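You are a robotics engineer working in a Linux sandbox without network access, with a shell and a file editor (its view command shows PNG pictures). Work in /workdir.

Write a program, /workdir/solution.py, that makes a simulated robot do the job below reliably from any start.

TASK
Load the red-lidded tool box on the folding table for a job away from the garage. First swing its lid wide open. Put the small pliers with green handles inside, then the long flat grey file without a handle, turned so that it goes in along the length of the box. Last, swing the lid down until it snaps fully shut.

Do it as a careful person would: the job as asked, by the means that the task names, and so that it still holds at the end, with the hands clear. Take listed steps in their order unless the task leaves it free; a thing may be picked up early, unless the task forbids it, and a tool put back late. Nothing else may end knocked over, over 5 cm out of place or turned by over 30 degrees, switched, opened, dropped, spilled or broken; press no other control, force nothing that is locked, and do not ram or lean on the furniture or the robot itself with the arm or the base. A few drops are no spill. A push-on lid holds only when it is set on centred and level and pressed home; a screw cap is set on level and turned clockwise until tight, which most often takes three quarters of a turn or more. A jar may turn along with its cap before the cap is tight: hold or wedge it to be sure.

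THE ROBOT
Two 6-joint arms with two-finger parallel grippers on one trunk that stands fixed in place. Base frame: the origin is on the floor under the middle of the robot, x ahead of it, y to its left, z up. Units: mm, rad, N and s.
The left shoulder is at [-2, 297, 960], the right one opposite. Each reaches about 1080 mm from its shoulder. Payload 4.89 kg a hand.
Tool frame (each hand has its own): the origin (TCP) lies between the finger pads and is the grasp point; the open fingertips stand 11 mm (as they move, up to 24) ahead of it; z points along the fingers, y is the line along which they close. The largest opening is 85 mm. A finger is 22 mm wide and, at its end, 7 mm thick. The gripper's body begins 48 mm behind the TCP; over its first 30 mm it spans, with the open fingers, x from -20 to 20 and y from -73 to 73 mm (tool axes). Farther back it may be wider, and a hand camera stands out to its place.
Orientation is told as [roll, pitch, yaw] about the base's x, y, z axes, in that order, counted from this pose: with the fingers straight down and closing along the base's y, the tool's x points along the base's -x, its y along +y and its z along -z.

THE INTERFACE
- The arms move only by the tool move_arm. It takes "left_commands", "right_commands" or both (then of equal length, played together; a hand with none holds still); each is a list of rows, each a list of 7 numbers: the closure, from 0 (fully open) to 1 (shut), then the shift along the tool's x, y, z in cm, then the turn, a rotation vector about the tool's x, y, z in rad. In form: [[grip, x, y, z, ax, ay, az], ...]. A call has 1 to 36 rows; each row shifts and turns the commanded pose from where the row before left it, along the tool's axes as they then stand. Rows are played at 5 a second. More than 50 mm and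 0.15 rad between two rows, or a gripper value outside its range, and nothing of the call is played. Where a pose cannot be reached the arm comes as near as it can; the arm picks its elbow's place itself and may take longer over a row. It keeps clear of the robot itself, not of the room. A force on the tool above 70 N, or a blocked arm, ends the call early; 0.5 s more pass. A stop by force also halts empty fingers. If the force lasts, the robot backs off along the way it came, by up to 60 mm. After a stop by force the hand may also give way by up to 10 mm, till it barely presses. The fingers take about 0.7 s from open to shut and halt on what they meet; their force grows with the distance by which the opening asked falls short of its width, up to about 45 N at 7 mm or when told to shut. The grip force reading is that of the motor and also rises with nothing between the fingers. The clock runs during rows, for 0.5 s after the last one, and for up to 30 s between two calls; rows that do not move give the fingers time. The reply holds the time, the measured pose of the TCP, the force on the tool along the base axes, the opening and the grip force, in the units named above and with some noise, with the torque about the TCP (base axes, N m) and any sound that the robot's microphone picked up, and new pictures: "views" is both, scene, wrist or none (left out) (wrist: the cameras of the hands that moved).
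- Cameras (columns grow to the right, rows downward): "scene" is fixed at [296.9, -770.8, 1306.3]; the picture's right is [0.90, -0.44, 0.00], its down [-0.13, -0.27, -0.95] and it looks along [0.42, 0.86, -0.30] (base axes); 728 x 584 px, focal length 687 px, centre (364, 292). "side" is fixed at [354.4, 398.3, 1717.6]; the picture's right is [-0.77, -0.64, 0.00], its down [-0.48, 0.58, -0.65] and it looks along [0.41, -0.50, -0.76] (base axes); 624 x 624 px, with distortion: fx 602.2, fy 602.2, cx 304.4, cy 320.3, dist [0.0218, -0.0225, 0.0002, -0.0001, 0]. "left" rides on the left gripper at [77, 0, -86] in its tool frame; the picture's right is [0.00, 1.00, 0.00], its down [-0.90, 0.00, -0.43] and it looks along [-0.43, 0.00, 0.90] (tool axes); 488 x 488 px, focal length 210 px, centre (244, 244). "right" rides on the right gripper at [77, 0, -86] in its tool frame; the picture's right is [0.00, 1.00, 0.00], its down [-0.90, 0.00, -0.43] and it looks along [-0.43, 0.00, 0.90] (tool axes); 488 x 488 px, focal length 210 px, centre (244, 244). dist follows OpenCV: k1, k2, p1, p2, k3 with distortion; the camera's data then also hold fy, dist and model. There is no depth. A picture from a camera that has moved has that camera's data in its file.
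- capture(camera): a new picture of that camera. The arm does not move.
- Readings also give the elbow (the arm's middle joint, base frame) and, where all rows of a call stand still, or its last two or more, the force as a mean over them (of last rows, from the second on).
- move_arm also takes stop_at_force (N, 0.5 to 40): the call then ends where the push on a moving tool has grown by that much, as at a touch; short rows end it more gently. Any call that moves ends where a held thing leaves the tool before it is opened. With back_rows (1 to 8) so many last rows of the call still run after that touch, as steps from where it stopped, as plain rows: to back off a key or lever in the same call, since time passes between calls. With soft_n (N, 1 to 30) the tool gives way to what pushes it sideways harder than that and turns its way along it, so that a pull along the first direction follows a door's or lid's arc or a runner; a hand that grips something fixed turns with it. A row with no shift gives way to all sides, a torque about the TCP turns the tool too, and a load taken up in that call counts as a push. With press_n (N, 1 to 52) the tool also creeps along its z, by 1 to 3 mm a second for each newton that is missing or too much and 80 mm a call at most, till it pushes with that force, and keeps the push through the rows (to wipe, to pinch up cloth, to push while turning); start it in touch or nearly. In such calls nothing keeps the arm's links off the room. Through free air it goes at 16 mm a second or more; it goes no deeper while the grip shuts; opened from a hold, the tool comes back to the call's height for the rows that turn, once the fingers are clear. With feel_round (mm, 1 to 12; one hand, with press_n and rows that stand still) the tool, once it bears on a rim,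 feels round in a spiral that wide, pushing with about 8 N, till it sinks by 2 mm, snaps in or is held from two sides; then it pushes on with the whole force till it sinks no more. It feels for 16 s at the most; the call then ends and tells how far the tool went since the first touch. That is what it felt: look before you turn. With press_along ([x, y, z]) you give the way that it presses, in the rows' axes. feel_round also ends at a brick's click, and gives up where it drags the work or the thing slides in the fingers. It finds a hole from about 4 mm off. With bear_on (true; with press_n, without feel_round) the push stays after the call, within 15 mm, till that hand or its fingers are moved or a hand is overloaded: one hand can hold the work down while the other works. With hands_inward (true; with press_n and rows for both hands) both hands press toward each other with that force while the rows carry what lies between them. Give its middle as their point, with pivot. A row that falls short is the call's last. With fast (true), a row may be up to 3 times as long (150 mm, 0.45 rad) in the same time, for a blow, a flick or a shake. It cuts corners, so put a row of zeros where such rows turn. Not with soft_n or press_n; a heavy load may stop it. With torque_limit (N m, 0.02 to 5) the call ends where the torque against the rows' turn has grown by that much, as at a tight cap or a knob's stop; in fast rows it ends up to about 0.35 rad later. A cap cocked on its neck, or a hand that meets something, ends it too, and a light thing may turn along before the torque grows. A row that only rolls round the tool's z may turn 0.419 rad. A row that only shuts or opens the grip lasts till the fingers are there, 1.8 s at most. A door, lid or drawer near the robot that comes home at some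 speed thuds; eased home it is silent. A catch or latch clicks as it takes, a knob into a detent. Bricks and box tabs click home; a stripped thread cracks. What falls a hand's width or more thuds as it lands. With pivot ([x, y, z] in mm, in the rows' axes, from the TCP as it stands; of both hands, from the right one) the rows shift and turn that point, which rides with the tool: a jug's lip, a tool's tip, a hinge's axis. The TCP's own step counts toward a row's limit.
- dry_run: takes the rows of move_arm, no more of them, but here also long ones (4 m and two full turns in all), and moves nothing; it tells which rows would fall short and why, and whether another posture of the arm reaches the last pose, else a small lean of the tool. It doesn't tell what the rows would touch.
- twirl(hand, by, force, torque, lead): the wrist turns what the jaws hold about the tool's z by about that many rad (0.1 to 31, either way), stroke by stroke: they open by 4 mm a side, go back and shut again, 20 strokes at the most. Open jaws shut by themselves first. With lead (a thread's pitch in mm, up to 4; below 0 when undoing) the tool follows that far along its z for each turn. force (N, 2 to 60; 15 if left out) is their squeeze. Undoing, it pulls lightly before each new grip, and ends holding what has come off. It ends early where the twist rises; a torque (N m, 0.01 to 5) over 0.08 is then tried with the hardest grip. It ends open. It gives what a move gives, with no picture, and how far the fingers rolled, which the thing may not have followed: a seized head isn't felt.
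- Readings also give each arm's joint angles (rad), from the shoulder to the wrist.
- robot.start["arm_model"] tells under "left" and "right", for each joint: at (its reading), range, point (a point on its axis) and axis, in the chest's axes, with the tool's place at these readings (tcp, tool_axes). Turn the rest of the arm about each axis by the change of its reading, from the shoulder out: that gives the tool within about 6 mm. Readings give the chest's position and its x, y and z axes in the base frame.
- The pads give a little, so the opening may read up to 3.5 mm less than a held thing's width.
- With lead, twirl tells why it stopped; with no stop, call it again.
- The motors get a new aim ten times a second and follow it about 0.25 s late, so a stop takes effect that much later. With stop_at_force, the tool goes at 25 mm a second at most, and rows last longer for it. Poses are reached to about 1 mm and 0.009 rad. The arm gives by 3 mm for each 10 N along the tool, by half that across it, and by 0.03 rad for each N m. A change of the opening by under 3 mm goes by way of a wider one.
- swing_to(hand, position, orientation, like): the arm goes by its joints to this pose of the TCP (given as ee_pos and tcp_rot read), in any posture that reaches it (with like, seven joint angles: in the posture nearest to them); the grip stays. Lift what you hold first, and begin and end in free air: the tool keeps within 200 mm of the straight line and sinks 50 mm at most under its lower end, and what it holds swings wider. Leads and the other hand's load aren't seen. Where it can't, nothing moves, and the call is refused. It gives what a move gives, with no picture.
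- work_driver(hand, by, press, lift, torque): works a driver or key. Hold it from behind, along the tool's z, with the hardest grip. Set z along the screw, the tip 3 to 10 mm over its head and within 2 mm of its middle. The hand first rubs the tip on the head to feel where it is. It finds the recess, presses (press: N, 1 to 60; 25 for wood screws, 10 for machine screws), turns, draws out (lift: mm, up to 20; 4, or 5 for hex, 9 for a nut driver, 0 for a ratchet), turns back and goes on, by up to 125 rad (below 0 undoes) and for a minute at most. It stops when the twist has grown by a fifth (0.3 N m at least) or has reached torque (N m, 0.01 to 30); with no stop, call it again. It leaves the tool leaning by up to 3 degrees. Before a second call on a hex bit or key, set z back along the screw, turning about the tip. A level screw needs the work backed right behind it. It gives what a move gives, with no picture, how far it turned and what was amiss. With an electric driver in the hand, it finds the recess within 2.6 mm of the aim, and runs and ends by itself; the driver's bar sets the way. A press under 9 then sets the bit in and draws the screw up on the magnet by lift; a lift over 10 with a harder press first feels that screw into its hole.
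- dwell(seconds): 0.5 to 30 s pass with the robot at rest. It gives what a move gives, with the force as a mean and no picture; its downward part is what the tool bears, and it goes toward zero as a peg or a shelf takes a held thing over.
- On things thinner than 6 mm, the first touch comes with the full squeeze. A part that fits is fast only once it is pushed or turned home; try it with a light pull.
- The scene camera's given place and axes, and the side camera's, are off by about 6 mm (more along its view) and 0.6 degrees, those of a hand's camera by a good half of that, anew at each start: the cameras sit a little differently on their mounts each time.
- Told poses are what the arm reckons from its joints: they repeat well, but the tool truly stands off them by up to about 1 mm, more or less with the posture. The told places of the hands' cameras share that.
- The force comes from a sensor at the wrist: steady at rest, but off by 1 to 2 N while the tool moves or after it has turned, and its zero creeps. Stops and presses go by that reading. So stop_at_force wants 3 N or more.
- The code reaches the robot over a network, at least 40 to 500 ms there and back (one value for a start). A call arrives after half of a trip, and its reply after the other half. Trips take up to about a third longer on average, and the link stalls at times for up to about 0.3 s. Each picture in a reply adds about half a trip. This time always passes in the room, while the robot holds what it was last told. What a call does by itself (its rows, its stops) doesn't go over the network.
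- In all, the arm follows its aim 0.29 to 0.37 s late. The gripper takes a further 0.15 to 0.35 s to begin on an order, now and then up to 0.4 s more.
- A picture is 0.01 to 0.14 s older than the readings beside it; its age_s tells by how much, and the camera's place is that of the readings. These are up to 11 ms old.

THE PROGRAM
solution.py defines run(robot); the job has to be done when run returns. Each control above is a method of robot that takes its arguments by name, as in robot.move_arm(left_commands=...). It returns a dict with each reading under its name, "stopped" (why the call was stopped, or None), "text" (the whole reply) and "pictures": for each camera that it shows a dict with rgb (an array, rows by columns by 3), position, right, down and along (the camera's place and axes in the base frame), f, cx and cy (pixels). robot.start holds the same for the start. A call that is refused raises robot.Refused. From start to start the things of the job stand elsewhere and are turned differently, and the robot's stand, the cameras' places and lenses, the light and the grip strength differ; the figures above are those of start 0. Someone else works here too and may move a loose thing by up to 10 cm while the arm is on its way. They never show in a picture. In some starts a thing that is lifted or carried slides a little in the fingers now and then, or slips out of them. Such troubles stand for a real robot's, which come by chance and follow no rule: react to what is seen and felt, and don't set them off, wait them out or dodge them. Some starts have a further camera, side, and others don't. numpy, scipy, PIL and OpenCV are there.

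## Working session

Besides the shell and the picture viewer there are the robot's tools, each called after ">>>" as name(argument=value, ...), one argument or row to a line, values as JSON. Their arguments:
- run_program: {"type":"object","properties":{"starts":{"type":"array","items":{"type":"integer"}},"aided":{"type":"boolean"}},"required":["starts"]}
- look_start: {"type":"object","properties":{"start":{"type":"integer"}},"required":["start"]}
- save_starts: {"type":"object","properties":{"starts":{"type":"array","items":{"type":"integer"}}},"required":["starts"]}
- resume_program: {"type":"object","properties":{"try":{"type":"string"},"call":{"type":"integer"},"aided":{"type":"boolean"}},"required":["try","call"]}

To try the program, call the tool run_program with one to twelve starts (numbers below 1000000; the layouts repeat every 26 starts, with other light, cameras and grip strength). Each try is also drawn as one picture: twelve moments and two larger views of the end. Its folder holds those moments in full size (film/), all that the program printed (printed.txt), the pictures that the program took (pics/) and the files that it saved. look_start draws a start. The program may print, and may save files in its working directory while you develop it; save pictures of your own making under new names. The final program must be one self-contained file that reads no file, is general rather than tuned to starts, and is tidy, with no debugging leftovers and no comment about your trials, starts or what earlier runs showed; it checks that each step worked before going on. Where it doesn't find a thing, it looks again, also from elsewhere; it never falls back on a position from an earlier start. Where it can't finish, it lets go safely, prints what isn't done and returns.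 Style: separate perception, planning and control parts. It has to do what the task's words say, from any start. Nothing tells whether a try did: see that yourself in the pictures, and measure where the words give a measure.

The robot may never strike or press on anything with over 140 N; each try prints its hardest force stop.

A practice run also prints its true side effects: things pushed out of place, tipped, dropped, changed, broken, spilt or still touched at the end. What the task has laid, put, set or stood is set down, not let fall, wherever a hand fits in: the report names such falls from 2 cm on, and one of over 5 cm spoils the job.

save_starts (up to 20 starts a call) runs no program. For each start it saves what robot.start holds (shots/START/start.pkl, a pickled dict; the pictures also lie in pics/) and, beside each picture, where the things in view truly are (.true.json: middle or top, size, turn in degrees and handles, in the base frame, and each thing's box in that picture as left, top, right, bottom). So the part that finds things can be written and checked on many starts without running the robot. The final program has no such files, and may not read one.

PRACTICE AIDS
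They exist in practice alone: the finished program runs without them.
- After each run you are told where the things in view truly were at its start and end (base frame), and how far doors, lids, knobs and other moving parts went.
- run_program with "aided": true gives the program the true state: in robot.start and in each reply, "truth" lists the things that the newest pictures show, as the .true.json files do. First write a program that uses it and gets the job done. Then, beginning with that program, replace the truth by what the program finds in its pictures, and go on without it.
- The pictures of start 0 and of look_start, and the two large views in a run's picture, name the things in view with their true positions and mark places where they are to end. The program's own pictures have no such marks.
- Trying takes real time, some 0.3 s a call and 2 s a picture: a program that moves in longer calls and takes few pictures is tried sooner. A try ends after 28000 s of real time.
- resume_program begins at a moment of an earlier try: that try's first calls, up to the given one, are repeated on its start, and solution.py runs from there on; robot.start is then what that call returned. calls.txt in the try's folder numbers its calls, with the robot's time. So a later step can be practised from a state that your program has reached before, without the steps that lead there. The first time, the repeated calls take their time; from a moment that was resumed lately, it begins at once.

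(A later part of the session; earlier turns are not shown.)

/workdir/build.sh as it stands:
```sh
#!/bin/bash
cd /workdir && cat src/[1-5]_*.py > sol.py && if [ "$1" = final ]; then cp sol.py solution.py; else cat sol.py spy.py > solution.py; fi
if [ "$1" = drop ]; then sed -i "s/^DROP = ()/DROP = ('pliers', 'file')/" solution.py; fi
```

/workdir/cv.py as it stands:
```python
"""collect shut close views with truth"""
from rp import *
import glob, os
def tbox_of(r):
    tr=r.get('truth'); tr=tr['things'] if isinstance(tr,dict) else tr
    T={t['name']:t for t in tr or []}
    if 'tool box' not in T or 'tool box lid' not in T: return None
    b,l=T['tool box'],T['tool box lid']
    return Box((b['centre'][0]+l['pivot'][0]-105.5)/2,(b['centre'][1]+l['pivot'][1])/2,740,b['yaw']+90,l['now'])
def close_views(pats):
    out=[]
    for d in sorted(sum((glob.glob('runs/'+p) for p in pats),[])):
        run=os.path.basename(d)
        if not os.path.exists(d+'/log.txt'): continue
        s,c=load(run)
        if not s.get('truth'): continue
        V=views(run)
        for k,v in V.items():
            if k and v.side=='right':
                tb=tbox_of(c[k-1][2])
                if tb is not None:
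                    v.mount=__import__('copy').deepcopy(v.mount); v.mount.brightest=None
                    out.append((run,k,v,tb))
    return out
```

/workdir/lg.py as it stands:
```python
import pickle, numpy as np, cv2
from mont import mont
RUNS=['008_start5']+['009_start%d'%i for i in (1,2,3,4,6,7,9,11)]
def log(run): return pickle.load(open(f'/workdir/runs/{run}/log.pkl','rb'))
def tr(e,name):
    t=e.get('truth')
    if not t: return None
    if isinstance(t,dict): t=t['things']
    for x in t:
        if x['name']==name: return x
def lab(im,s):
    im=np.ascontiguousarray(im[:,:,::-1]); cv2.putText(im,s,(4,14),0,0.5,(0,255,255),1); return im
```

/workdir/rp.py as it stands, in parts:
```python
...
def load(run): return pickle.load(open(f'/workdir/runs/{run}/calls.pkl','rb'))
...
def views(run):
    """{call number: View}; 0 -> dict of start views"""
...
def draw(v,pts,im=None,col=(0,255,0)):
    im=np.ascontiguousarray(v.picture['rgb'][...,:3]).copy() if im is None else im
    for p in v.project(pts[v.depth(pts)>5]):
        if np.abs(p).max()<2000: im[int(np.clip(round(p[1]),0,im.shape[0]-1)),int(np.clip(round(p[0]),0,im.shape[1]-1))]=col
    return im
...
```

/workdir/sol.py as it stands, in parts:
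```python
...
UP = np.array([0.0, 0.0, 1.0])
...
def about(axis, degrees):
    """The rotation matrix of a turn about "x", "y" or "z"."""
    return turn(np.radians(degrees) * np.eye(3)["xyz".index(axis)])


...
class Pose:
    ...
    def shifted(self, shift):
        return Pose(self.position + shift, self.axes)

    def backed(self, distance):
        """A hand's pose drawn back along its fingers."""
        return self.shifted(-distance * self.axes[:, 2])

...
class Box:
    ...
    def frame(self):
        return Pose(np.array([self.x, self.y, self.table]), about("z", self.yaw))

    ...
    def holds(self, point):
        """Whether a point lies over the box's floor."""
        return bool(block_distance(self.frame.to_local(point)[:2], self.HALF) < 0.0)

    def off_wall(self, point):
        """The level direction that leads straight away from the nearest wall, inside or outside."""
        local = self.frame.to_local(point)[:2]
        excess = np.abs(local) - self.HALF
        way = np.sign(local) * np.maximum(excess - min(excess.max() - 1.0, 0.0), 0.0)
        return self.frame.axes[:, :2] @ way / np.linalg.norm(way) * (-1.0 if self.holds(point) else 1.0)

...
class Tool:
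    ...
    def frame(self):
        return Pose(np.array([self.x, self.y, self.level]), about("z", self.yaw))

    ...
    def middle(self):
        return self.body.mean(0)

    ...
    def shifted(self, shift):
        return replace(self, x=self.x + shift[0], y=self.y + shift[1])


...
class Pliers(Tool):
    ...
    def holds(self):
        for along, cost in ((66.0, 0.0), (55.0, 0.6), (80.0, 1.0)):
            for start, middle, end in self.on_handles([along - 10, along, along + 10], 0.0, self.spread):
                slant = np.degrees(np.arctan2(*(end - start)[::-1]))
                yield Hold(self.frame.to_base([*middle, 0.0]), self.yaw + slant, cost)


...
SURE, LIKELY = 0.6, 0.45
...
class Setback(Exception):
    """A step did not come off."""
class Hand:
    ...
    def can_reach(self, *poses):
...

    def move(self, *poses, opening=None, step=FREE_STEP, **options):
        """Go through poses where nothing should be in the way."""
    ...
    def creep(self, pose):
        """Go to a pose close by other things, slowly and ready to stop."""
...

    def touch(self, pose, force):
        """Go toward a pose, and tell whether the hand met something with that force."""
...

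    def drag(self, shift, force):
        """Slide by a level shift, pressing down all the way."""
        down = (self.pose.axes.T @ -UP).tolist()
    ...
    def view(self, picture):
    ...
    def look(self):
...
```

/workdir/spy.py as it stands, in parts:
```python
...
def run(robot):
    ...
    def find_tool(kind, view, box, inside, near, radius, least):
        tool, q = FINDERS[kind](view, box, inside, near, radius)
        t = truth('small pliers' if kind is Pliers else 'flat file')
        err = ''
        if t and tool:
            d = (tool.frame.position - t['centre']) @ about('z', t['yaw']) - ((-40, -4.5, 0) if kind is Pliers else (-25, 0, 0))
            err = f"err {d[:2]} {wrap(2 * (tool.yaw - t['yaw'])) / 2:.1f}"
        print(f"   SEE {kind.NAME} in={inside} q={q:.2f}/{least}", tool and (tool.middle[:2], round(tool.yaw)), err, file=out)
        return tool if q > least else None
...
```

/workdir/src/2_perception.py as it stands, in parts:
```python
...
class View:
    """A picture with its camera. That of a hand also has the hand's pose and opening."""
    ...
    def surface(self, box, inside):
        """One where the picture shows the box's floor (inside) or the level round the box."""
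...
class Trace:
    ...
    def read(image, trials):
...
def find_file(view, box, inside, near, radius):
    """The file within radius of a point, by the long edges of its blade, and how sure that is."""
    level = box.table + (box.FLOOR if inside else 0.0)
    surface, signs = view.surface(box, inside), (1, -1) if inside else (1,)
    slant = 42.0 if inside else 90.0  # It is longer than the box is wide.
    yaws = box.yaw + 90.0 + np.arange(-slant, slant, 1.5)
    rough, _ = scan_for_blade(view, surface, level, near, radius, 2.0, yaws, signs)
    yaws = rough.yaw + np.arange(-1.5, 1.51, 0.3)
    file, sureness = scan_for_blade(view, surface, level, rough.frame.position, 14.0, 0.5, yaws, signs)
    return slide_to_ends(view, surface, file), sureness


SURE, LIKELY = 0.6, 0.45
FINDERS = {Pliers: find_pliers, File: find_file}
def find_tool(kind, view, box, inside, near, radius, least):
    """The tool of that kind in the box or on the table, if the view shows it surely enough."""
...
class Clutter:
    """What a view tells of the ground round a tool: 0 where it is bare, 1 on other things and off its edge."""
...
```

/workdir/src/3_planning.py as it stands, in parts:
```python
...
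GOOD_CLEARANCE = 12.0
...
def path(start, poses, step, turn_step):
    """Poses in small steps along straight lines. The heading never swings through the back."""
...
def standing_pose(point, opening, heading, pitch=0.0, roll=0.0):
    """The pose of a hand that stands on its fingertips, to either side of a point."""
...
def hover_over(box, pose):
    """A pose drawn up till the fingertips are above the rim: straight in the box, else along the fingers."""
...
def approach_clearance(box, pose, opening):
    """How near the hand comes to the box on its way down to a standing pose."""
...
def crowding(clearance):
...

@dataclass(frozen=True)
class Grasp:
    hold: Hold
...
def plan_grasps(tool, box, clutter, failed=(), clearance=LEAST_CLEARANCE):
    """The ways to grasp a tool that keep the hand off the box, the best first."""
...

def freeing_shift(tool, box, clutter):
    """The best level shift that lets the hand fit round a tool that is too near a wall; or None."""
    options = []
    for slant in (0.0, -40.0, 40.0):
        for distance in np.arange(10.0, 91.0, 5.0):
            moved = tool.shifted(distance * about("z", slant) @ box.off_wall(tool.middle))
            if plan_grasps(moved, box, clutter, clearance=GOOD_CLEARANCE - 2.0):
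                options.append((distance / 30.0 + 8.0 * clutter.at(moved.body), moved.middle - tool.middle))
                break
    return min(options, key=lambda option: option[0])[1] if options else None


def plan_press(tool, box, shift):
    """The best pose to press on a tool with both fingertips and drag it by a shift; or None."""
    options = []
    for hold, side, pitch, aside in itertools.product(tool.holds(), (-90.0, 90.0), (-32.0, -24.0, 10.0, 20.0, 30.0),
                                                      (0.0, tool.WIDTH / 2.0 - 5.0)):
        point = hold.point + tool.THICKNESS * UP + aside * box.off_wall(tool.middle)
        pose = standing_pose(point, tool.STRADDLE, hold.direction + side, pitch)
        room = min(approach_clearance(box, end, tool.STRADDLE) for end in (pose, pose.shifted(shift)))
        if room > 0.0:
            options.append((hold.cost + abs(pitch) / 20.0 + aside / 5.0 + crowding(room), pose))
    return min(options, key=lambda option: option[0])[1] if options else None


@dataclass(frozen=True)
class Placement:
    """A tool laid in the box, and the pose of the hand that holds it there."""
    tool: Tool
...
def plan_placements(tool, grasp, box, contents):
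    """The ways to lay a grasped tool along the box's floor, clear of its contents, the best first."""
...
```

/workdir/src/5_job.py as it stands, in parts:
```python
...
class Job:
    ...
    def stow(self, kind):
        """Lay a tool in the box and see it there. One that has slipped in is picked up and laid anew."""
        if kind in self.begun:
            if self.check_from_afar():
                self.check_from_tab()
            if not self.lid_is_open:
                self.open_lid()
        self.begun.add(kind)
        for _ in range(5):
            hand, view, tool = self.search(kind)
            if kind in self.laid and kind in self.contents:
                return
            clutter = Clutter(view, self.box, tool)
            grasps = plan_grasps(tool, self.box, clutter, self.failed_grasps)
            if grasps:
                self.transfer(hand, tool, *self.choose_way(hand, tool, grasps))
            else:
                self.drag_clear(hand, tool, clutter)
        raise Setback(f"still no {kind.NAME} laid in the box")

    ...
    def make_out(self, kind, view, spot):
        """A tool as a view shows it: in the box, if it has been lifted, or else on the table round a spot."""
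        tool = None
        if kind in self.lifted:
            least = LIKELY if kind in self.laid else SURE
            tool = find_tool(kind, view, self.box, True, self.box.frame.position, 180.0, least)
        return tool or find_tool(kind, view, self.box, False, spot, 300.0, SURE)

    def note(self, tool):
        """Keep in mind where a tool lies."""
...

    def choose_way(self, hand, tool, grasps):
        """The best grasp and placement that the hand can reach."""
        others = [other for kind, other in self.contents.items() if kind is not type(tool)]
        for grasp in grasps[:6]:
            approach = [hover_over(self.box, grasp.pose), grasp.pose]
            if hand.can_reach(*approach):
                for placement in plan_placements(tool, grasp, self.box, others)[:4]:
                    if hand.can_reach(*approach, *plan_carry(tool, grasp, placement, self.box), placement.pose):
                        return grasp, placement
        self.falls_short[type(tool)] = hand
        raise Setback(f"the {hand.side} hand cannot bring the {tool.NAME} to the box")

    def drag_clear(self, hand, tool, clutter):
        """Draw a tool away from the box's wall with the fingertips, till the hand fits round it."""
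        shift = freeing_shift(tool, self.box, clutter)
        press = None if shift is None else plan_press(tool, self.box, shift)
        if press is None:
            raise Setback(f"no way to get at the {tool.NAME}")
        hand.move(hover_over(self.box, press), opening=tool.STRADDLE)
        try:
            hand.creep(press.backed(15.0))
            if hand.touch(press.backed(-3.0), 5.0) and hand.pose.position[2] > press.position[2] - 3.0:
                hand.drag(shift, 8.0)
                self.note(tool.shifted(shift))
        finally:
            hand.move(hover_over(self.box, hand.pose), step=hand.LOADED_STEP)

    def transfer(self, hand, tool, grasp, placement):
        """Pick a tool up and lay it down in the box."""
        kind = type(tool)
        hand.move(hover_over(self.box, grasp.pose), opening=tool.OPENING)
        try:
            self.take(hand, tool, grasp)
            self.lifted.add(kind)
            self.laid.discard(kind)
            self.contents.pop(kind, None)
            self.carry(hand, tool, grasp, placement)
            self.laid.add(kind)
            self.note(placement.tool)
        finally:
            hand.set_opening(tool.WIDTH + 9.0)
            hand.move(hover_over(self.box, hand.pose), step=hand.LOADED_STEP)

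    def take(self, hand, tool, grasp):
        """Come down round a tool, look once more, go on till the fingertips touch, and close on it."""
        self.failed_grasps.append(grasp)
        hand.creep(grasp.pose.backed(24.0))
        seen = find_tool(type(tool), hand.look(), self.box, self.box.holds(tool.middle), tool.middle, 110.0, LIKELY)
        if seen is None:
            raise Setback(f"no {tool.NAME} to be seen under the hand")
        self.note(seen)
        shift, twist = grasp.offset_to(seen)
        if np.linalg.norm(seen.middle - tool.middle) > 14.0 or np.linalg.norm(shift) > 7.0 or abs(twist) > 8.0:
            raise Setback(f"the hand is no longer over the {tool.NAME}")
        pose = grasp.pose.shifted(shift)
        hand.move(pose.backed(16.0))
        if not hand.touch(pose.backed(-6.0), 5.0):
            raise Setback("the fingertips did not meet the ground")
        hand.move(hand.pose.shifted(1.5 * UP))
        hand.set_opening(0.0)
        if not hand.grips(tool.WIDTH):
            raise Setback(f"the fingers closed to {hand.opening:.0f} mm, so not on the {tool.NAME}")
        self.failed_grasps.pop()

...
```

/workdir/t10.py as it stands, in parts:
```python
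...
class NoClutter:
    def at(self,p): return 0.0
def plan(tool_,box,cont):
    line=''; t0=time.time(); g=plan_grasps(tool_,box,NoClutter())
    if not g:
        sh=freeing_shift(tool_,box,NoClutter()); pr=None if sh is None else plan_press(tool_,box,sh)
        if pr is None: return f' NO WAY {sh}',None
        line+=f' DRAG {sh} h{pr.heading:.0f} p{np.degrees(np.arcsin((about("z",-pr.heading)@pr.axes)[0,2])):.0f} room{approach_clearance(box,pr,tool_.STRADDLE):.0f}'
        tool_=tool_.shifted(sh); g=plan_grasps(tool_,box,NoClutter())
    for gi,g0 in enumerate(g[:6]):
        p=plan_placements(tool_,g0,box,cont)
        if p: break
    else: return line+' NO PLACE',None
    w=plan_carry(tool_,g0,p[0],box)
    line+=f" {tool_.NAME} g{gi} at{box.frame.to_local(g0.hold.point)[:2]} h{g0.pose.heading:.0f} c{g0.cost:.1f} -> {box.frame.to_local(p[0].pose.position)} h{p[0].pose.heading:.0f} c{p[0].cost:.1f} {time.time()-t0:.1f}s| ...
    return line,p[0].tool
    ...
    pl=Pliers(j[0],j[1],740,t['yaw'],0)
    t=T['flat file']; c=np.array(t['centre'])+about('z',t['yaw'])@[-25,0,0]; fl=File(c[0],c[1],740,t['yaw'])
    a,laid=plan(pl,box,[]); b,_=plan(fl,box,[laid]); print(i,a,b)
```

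```bash
cd /workdir && cat runs/012_start43/printed.txt | head -20; sed -n 34,70p runs/012_start43/log.txt | cut -c1-190
```

```text
Trying to lay the pliers in the box: TEST DROP.
Trying to lay the file in the box: TEST DROP.
Trying to lay the file in the box: the right hand did not get where it should.
Trying to lay the file in the box: no file to be seen under the hand.
Trying to lay the file in the box: the fingers closed to 0 mm, so not on the file.
Trying to lay the file in the box: no file to be seen.
Trying to lay the file in the box: no file to be seen.
The box is loaded and shut.
28 stow/transfer/take t=60.9 l n=2 p=[701.9, 184.7, 765.4] F=[-0.3, 0.1, -0.8] o=21.6  
29 stow/transfer/take/set_opening t=63.1 l n=4 p=[701.9, 184.6, 765.5] F=[-0.4, 0.3, -0.8] o=12.4  
30 stow/transfer/carry t=64.9 l n=4 p=[700.9, 183.8, 783.1] F=[-0.8, 0.5, -2.7] o=12.4  
31 stow/transfer/carry t=69.3 l n=18 p=[738.3, -46.5, 923.2] F=[-0.5, 1.9, -2.3] o=12.4  
32 stow/transfer/carry/set_opening t=71.2 l n=4 p=[738.3, -46.5, 923.3] F=[-1.0, 1.0, -0.8] o=21.6  ['heard: thud']
33 stow/transfer/set_opening t=72.8 l n=4 p=[738.3, -46.5, 923.2] F=[-0.6, 0.6, -0.6] o=21.6  
34 stow/transfer t=74.0 l n=2 p=[738.3, -46.5, 923.3] F=[-0.7, 0.9, -0.5] o=21.6  
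35 stow/check_from_afar/check_box/use/park t=78.4 l n=18 p=[377.9, 379.6, 1248.6] F=[0.7, -2.2, -2.2] o=22.0  
36 stow/check_from_afar/check_box/look_from t=81.6 r n=12 p=[677.3, -122.7, 1139.5] F=[-0.8, 0.1, 2.0] o=85.1  
37 stow/check_from_afar/check_box/look_from capture 
   BOX [ 806.3 -120.4  739.1    0.2  105. ] err [-1.   1.6 -0.9 -0.8  0. ] tab [-1.  -0.8 -0.9] | old [-0.   0.6 -0.9 -0.4] tab [-0.  -0.6 -0.9]
38 stow/search/can_reach dry_run every row is in reach
39 stow/search/look_from t=84.5 r n=8 p=[793.0, -46.1, 939.9] F=[-0.7, 0.5, 1.6] o=85.1  
40 stow/search/look_from capture 
   SEE pliers in=True q=0.90/0.6 (array([747.7, -62.3]), 79) err [3.  2.6] -0.6
41 stow/choose_way/can_reach dry_run every row is in reach
42 stow/choose_way/can_reach dry_run every row is in reach
43 stow/transfer t=89.0 r n=13 p=[771.0, -36.8, 923.0] F=[1.6, 0.1, 2.3] o=21.6  
44 stow/transfer/take/creep t=95.2 r n=14 p=[775.8, -37.0, 794.1] F=[-0.7, 0.0, 0.4] o=21.6  
45 stow/transfer/take capture 
   SEE pliers in=True q=0.99/0.45 (array([748.1, -64.9]), 79) err [0.6 2. ] -0.8
46 stow/transfer/take t=96.7 r n=2 p=[774.7, -37.7, 786.4] F=[-0.3, -0.1, 0.3] o=21.6  
47 stow/transfer/take/touch t=99.0 r n=8 p=[772.7, -36.5, 770.1] F=[-0.1, -0.7, 0.6] o=21.6 stopped in row 8 (right hand): the force on the tool changed by as much as was asked; the  
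48 stow/transfer/take t=100.2 r n=2 p=[772.9, -36.5, 770.8] F=[0.1, -0.1, -0.4] o=21.6  
49 stow/transfer/take/set_opening t=102.2 r n=4 p=[773.0, -36.5, 771.0] F=[0.2, -0.4, 0.4] o=12.8  
50 stow/transfer/carry/carry t=103.8 r n=4 p=[771.3, -37.1, 789.4] F=[-0.2, 0.4, -1.7] o=12.8  
51 stow/transfer/carry/carry t=106.5 r n=10 p=[777.7, -32.8, 923.3] F=[-0.1, 0.1, -1.5] o=12.8  
52 stow/transfer/carry/carry/set_down t=112.6 r n=14 p=[777.7, -31.5, 790.9] F=[-0.3, 0.0, -0.5] o=12.8  
53 stow/transfer/carry/carry/set_down/touch t=115.0 r n=9 p=[777.9, -31.5, 771.2] F=[0.2, -0.1, -0.1] o=12.8 stopped in row 9 (right hand): the force on the tool changed by as much as was as
54 stow/transfer/set_opening t=116.8 r n=4 p=[777.9, -31.5, 771.2] F=[0.0, 0.0, -0.3] o=21.6  
55 stow/transfer t=119.2 r n=8 p=[777.5, -31.6, 923.3] F=[-0.2, -0.1, -0.9] o=22.0  
56 stow/search/can_reach dry_run every row is in reach
57 stow/search/look_from t=123.0 r n=15 p=[791.1, -61.6, 939.4] F=[-1.6, 1.5, -0.7] o=84.8  
58 stow/search/look_from capture 
   SEE pliers in=True q=0.91/0.45 (array([760.5, -61.1]), 90) err [2.6 0.5] -0.5
59 stow/search/can_reach dry_run every row is in reach
60 stow/search/look_from t=125.7 r n=7 p=[612.9, 84.1, 1004.6] F=[-1.4, 1.0, -0.9] o=84.8  
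```

```bash
cd /workdir && python - <<'E'
p='src/3_planning.py'; s=open(p).read()
a=s.index("def freeing_shift"); b=s.index("@dataclass(frozen=True)\nclass Placement")
s=s[:a]+'''def freeing_shift(tool, box, clutter):
    """The best level shift that lets the hand fit round a tool that is too near a wall; or None."""
    options = []
    for slant in (0.0, -40.0, 40.0):
        for distance in np.arange(10.0, 91.0, 5.0):
            moved = tool.shifted(distance * about("z", slant) @ box.off_wall(tool.middle))
            grasps = plan_grasps(moved, box, clutter, clearance=GOOD_CLEARANCE - 2.0)
            if grasps:
                cost = distance / 30.0 + 8.0 * clutter.at(moved.body) + grasps[0].cost / 2.0
                options.append((cost, moved.middle - tool.middle))
                break
    return min(options, key=lambda option: option[0])[1] if options else None


def plan_presses(tool, box, shift):
    """The poses to press on a tool with both fingertips and drag it by a shift, the best first."""
    options = []
    pitches, asides = (-32.0, -24.0, 10.0, 20.0, 30.0), (0.0, tool.WIDTH / 2.0 - 5.0)
    for hold, side, pitch, aside in itertools.product(tool.holds(), (-90.0, 90.0), pitches, asides):
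        point = hold.point + tool.THICKNESS * UP + aside * box.off_wall(tool.middle)
        pose = standing_pose(point, tool.STRADDLE, hold.direction + side, pitch)
        room = min(approach_clearance(box, end, tool.STRADDLE) for end in (pose, pose.shifted(shift)))
        if room > 0.0:
            options.append((hold.cost + abs(pitch) / 20.0 + aside / 5.0 + crowding(room), pose))
    return [pose for _, pose in sorted(options, key=lambda option: option[0])]


'''+s[b:]
open(p,'w').write(s)
p='src/5_job.py'; s=open(p).read()
a=s.index("    def drag_clear"); b=s.index("    def transfer")
s=s[:a]+'''    def drag_clear(self, hand, tool, clutter):
        """Draw a tool away from the box's wall with the fingertips, till the hand fits round it."""
        shift = freeing_shift(tool, self.box, clutter)
        presses = [] if shift is None else plan_presses(tool, self.box, shift)[:8]
        press = next((pose for pose in presses
                      if hand.can_reach(hover_over(self.box, pose), pose, pose.shifted(shift))), None)
        if press is None:
            self.falls_short[type(tool)] = hand
            raise Setback(f"no way for the {hand.side} hand to get at the {tool.NAME}")
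        top = hover_over(self.box, press)
        hand.move(top, opening=tool.STRADDLE)
        try:
            hand.creep(press.backed(15.0))
            if not hand.touch(press.backed(-8.0), 5.0):
                raise Setback(f"the fingertips did not meet the {tool.NAME}")
            hand.drag(shift, 8.0)
            self.note(tool.shifted(shift))
        finally:
            hand.move(hand.pose.shifted((top.position - press.position) / 6.0), top, step=hand.LOADED_STEP)

'''+s[b:]
s=s.replace('''            clutter = Clutter(view, self.box, tool)
''','''            clutter = Clutter(view, self.box, tool, self.contents_but(tool))
''')
s=s.replace('''        others = [other for kind, other in self.contents.items() if kind is not type(tool)]
        for grasp''','''        for grasp''')
s=s.replace("plan_placements(tool, grasp, self.box, others)[:4]","plan_placements(tool, grasp, self.box, self.contents_but(tool))[:4]")
s=s.replace('''    def choose_way(''','''    def contents_but(self, tool):
        return [other for kind, other in self.contents.items() if kind is not type(tool)]

    def choose_way(''')
s=s.replace('''        tool = None
        if kind in self.lifted:
            least = LIKELY if kind in self.laid else SURE
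            tool = find_tool(kind, view, self.box, True, self.box.frame.position, 180.0, least)
        return tool or find_tool(kind, view, self.box, False, spot, 300.0, SURE)
''','''        tool = None
        if kind in self.lifted:
            tool = find_tool(kind, view, self.box, True, self.box.frame.position, 180.0, LIKELY)
        return tool or find_tool(kind, view, self.box, False, spot, 300.0, SURE)
''')
open(p,'w').write(s)
s=open('t10.py').read().replace("plan_press(tool_,box,sh)","(plan_presses(tool_,box,sh) or [None])[0]"); open('t10.py','w').write(s)
E
./build.sh; cat > t22.py <<'E'
"""in-box file scores, true and false, over all logged search views"""
from rp import *
import glob, os, re
for d in sorted(glob.glob('runs/01[0-9]_*')+glob.glob('runs/009_*')):
    run=os.path.basename(d)
    if not os.path.exists(d+'/log.txt'): continue
    s,c=load(run)
    if not s.get('truth'): continue
    V=views(run); box=None; out=[]
    from cv import tbox_of
    for k,v in V.items():
        if not k or 'search' not in v.who: continue
        r=c[k-1][2]; tb=tbox_of(r) or box; box=tb
        if tb is None: continue
        tb=replace(tb,lid=105.)
        tr=r['truth']; tr=tr['things'] if isinstance(tr,dict) else tr
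        f=next((t for t in tr if t['name']=='flat file'),None)
        inside=f is not None and tb.holds(f['centre'])
        if v.surface(tb,True).sum()<2000: continue
        t,q=find_file(v,tb,True,tb.frame.position,180.)
        err=np.linalg.norm(t.middle[:2]-(np.array(f['centre'])+about('z',f['yaw'])@[-25,0,0])[:2]) if inside else 0
        out.append(f"{'T' if inside else 'f'}{'' if tb.holds(v.tool.position) else 'o'}{q:.2f}"+(f'({err:.0f})' if inside else ''))
    print(run,' '.join(out))
E
python t22.py
```

```text
Traceback (most recent call last):
  File "/workdir/t22.py", line 7, in <module>
    s,c=load(run)
        ~~~~^^^^^
  File "/workdir/rp.py", line 8, in load
    def load(run): return pickle.load(open(f'/workdir/runs/{run}/calls.pkl','rb'))
                                      ~~~~^^^^^^^^^^^^^^^^^^^^^^^^^^^^^^^^^^^^^^^
FileNotFoundError: [Errno 2] No such file or directory: '/workdir/runs/009_start1/calls.pkl'
```

```bash
cd /workdir && sed -i "s#if not os.path.exists(d+'/log.txt'): continue#if not os.path.exists(d+'/calls.pkl') or not os.path.exists(d+'/log.txt'): continue#" t22.py && python t22.py; ls runs/009_start1; df -h /workdir | tail -1; du -sh runs
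```

```text
011_start27 fo0.27 fo0.30 f0.42 fo0.60 T0.82(2)
011_start28 fo0.35 f0.51 fo0.45 T0.83(2)
011_start31 fo0.27 f0.49 fo0.62 fo0.64 T0.45(155)
011_start33 fo0.32 f0.41 fo0.34 fo0.36 T0.85(3)
011_start37 fo0.29 f0.42 fo0.57 fo0.48 fo0.28 T0.82(1)
011_start41 
012_start34 fo0.34 fo0.34 f0.60 T0.83(1) T0.68(1) T0.67(1)
012_start41 fo0.36 f0.47 f0.44 f0.44 f0.45 f0.36 fo0.30 T0.83(2) T0.86(2) T0.67(1) T0.63(1) T0.61(1) T0.63(2) T0.64(2) T0.59(2) To0.39(93) To0.34(110) To0.36(55) To0.72(25) T0.63(3)
012_start43 fo0.32 f0.52 f0.51 fo0.25 fo0.25 T0.74(2) T0.88(1) T0.58(4) To0.68(1) T0.58(1) To0.39(94) To0.31(194) To0.56(6) T0.57(3) T0.68(4) To0.61(1) To0.42(143) To0.33(210) To0.52(9) T0.64(4) T0.54(1) To0.56(1) To0.34(56) To0.37(4) To0.49(6) T0.64(4) T0.59(1) To0.59(198) To0.38(94) To0.32(192) To0.52(6) T0.54(1) T0.62(0) T0.53(5) T0.82(3) T0.60(3)
012_start49 
calls.txt
film
film.png
log.pkl
log.txt
pics
printed.txt
solution.py
/dev/vda        252G  2.5G   79G   3% /
871M	runs
```

```bash
cd /workdir && cat > t23.py <<'E'
"""collect in-box file views"""
from rp import *
import glob, os, copy
from cv import tbox_of
D=[]
for d in sorted(glob.glob('runs/01[1-9]_*')):
    run=os.path.basename(d)
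    if not os.path.exists(d+'/calls.pkl'): continue
    s,c=load(run)
    if not s.get('truth'): continue
    V=views(run); box=None
    for k,v in V.items():
        if not k or not ('search' in v.who or 'take' in v.who): continue
        r=c[k-1][2]; tb=tbox_of(r) or box; box=tb
        if tb is None: continue
        tb=replace(tb,lid=105.)
        tr=r['truth']; tr=tr['things'] if isinstance(tr,dict) else tr
        f=next((t for t in tr if t['name']=='flat file'),None)
        p=next((t for t in tr if t['name']=='small pliers'),None)
        if v.surface(tb,True).sum()<2000: continue
        m=copy.deepcopy(v.mount); m.brightest=None
        D.append((run,k,v.who,(v.picture,m,v.tool,v.opening),tb,f,p))
pickle.dump(D,open('/tmp/inbox.pkl','wb')); print(len(D))
E
python t23.py; cat mont.py; cat > t24.py <<'E'
from rp import *
D=pickle.load(open('/tmp/inbox.pkl','rb')); R=[]
for run,k,who,va,tb,f,p in D:
    v=View(*va); inside=f is not None and tb.holds(f['centre'])
    if not tb.holds(v.tool.position) or 'take' in who: continue
    t,q=find_file(v,tb,True,tb.frame.position,180.)
    im=draw(v,t.body)
    im=cv2.putText(np.ascontiguousarray(im),f'{run[4:]} {k} {inside} {q:.2f}',(5,20),0,0.7,(255,255,0),2)
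    R.append((inside,q,im[60:400]if 0 else im))
F=sorted([r for r in R if not r[0]],key=lambda r:-r[1])[:4]; T=sorted([r for r in R if r[0]],key=lambda r:r[1])[:4]
cv2.imwrite('v/a.png',np.vstack([np.hstack([r[2][:380,30:460] for r in X]) for X in (F,T)])[...,::-1])
E
python t24.py
```

```text
99
import sys, cv2, numpy as np
def mont(imgs, cols, out, scale=1.0):
    imgs=[cv2.resize(i,None,fx=scale,fy=scale,interpolation=cv2.INTER_AREA if scale<1 else cv2.INTER_CUBIC) if scale!=1 else i for i in imgs]
    h=max(i.shape[0] for i in imgs); w=max(i.shape[1] for i in imgs)
    rows=(len(imgs)+cols-1)//cols
    M=np.zeros((rows*h,cols*w,3),np.uint8)
    for k,i in enumerate(imgs):
        M[(k//cols)*h:(k//cols)*h+i.shape[0],(k%cols)*w:(k%cols)*w+i.shape[1]]=i
    cv2.imwrite(out,M)
if __name__=='__main__':
    out=sys.argv[1]; cols=int(sys.argv[2]); sc=float(sys.argv[3])
    mont([cv2.imread(f) for f in sys.argv[4:]],cols,out,sc)
```

View /workdir/v/a.png

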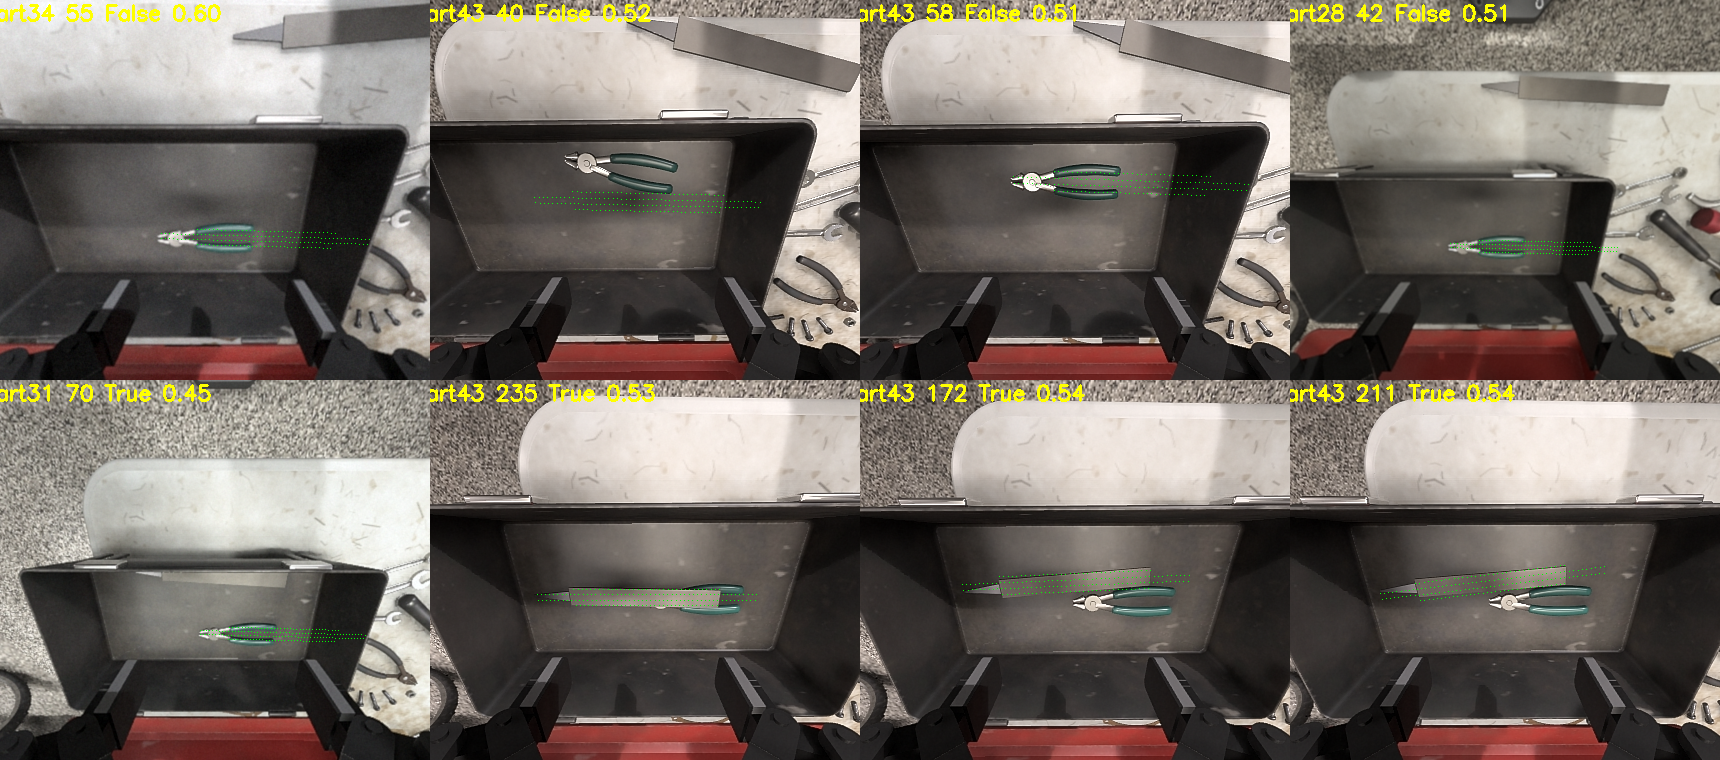

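```bash
cd /workdir && python - <<'E'
p='src/2_perception.py'; s=open(p).read()
s=s.replace('''    surface, signs = view.surface(box, inside), (1, -1) if inside else (1,)
    slant =''','''    surface = view.surface(box, inside) * (cv2.dilate(view.is_teal, np.ones((5, 5))) < 0.8)
    signs = (1, -1) if inside else (1,)
    slant =''')
open(p,'w').write(s)
E
./build.sh; cat > t25.py <<'E'
from rp import *
D=pickle.load(open('/tmp/inbox.pkl','rb')); R={}
for run,k,who,va,tb,f,p in D:
    v=View(*va); inside=f is not None and tb.holds(f['centre']); over=tb.holds(v.tool.position)
    if 'take' in who and not (inside and over): continue
    c=(np.array(f['centre'])+about('z',f['yaw'])@[-25,0,0]) if inside else tb.frame.position
    t,q=find_file(v,tb,True,*((c,110.) if 'take' in who else (tb.frame.position,180.)))
    err=np.linalg.norm(t.middle[:2]-c[:2])
    R.setdefault((inside,over,'take' in who),[]).append(f'{q:.2f}'+(f'({err:.0f})' if inside else ''))
for k,r in R.items(): print(k,' '.join(sorted(r)))
E
python t25.py
```

```text
(False, False, False) 0.12 0.18 0.18 0.19 0.20 0.21 0.25 0.25 0.27 0.27 0.29 0.29 0.30 0.30 0.32 0.32 0.34 0.34 0.34 0.35 0.36 0.36
(False, True, False) 0.29 0.30 0.31 0.35 0.38 0.40 0.43 0.44 0.44 0.44 0.44 0.45 0.46
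(True, True, False) 0.24(80) 0.52(2) 0.54(2) 0.55(2) 0.55(2) 0.55(2) 0.56(2) 0.58(1) 0.58(2) 0.58(3) 0.60(1) 0.60(4) 0.61(1) 0.61(1) 0.61(2) 0.62(1) 0.62(3) 0.62(65) 0.63(2) 0.64(3) 0.67(1) 0.68(1) 0.68(4) 0.69(4) 0.82(1) 0.82(2) 0.83(1) 0.83(2) 0.85(3) 0.86(2) 0.88(1) 0.91(4)
(True, True, True) 0.46(3) 0.48(4) 0.55(2) 0.56(1) 0.59(1) 0.60(1) 0.61(1) 0.61(2) 0.65(2) 0.68(2)
(True, False, False) 0.26(213) 0.31(194) 0.32(192) 0.33(210) 0.34(110) 0.34(110) 0.35(4) 0.35(92) 0.37(102) 0.38(114) 0.38(94) 0.39(129) 0.39(93) 0.39(94) 0.42(143) 0.52(28) 0.56(1) 0.59(198) 0.61(1) 0.68(0)
```

```bash
cd /workdir && python - <<'E'
p='src/2_perception.py'; s=open(p).read()
s=s.replace("SURE, LIKELY = 0.6, 0.45","SURE, LIKELY, POSSIBLE = 0.6, 0.5, 0.4")
open(p,'w').write(s)
p='src/5_job.py'; s=open(p).read()
s=s.replace('''        seen = find_tool(type(tool), hand.look(), self.box, self.box.holds(tool.middle), tool.middle, 110.0, LIKELY)
''','''        inside = self.box.holds(tool.middle)
        seen = find_tool(type(tool), hand.look(), self.box, inside, tool.middle, 110.0, POSSIBLE)
''')
open(p,'w').write(s)
E
./build.sh; python -c "import solution"; python t10.py 0 26 | grep -c "NO "; awk 'length>120{print FILENAME": "FNR}' src/*.py
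```

```text
0
src/3_planning.py: 28
src/3_planning.py: 108
```

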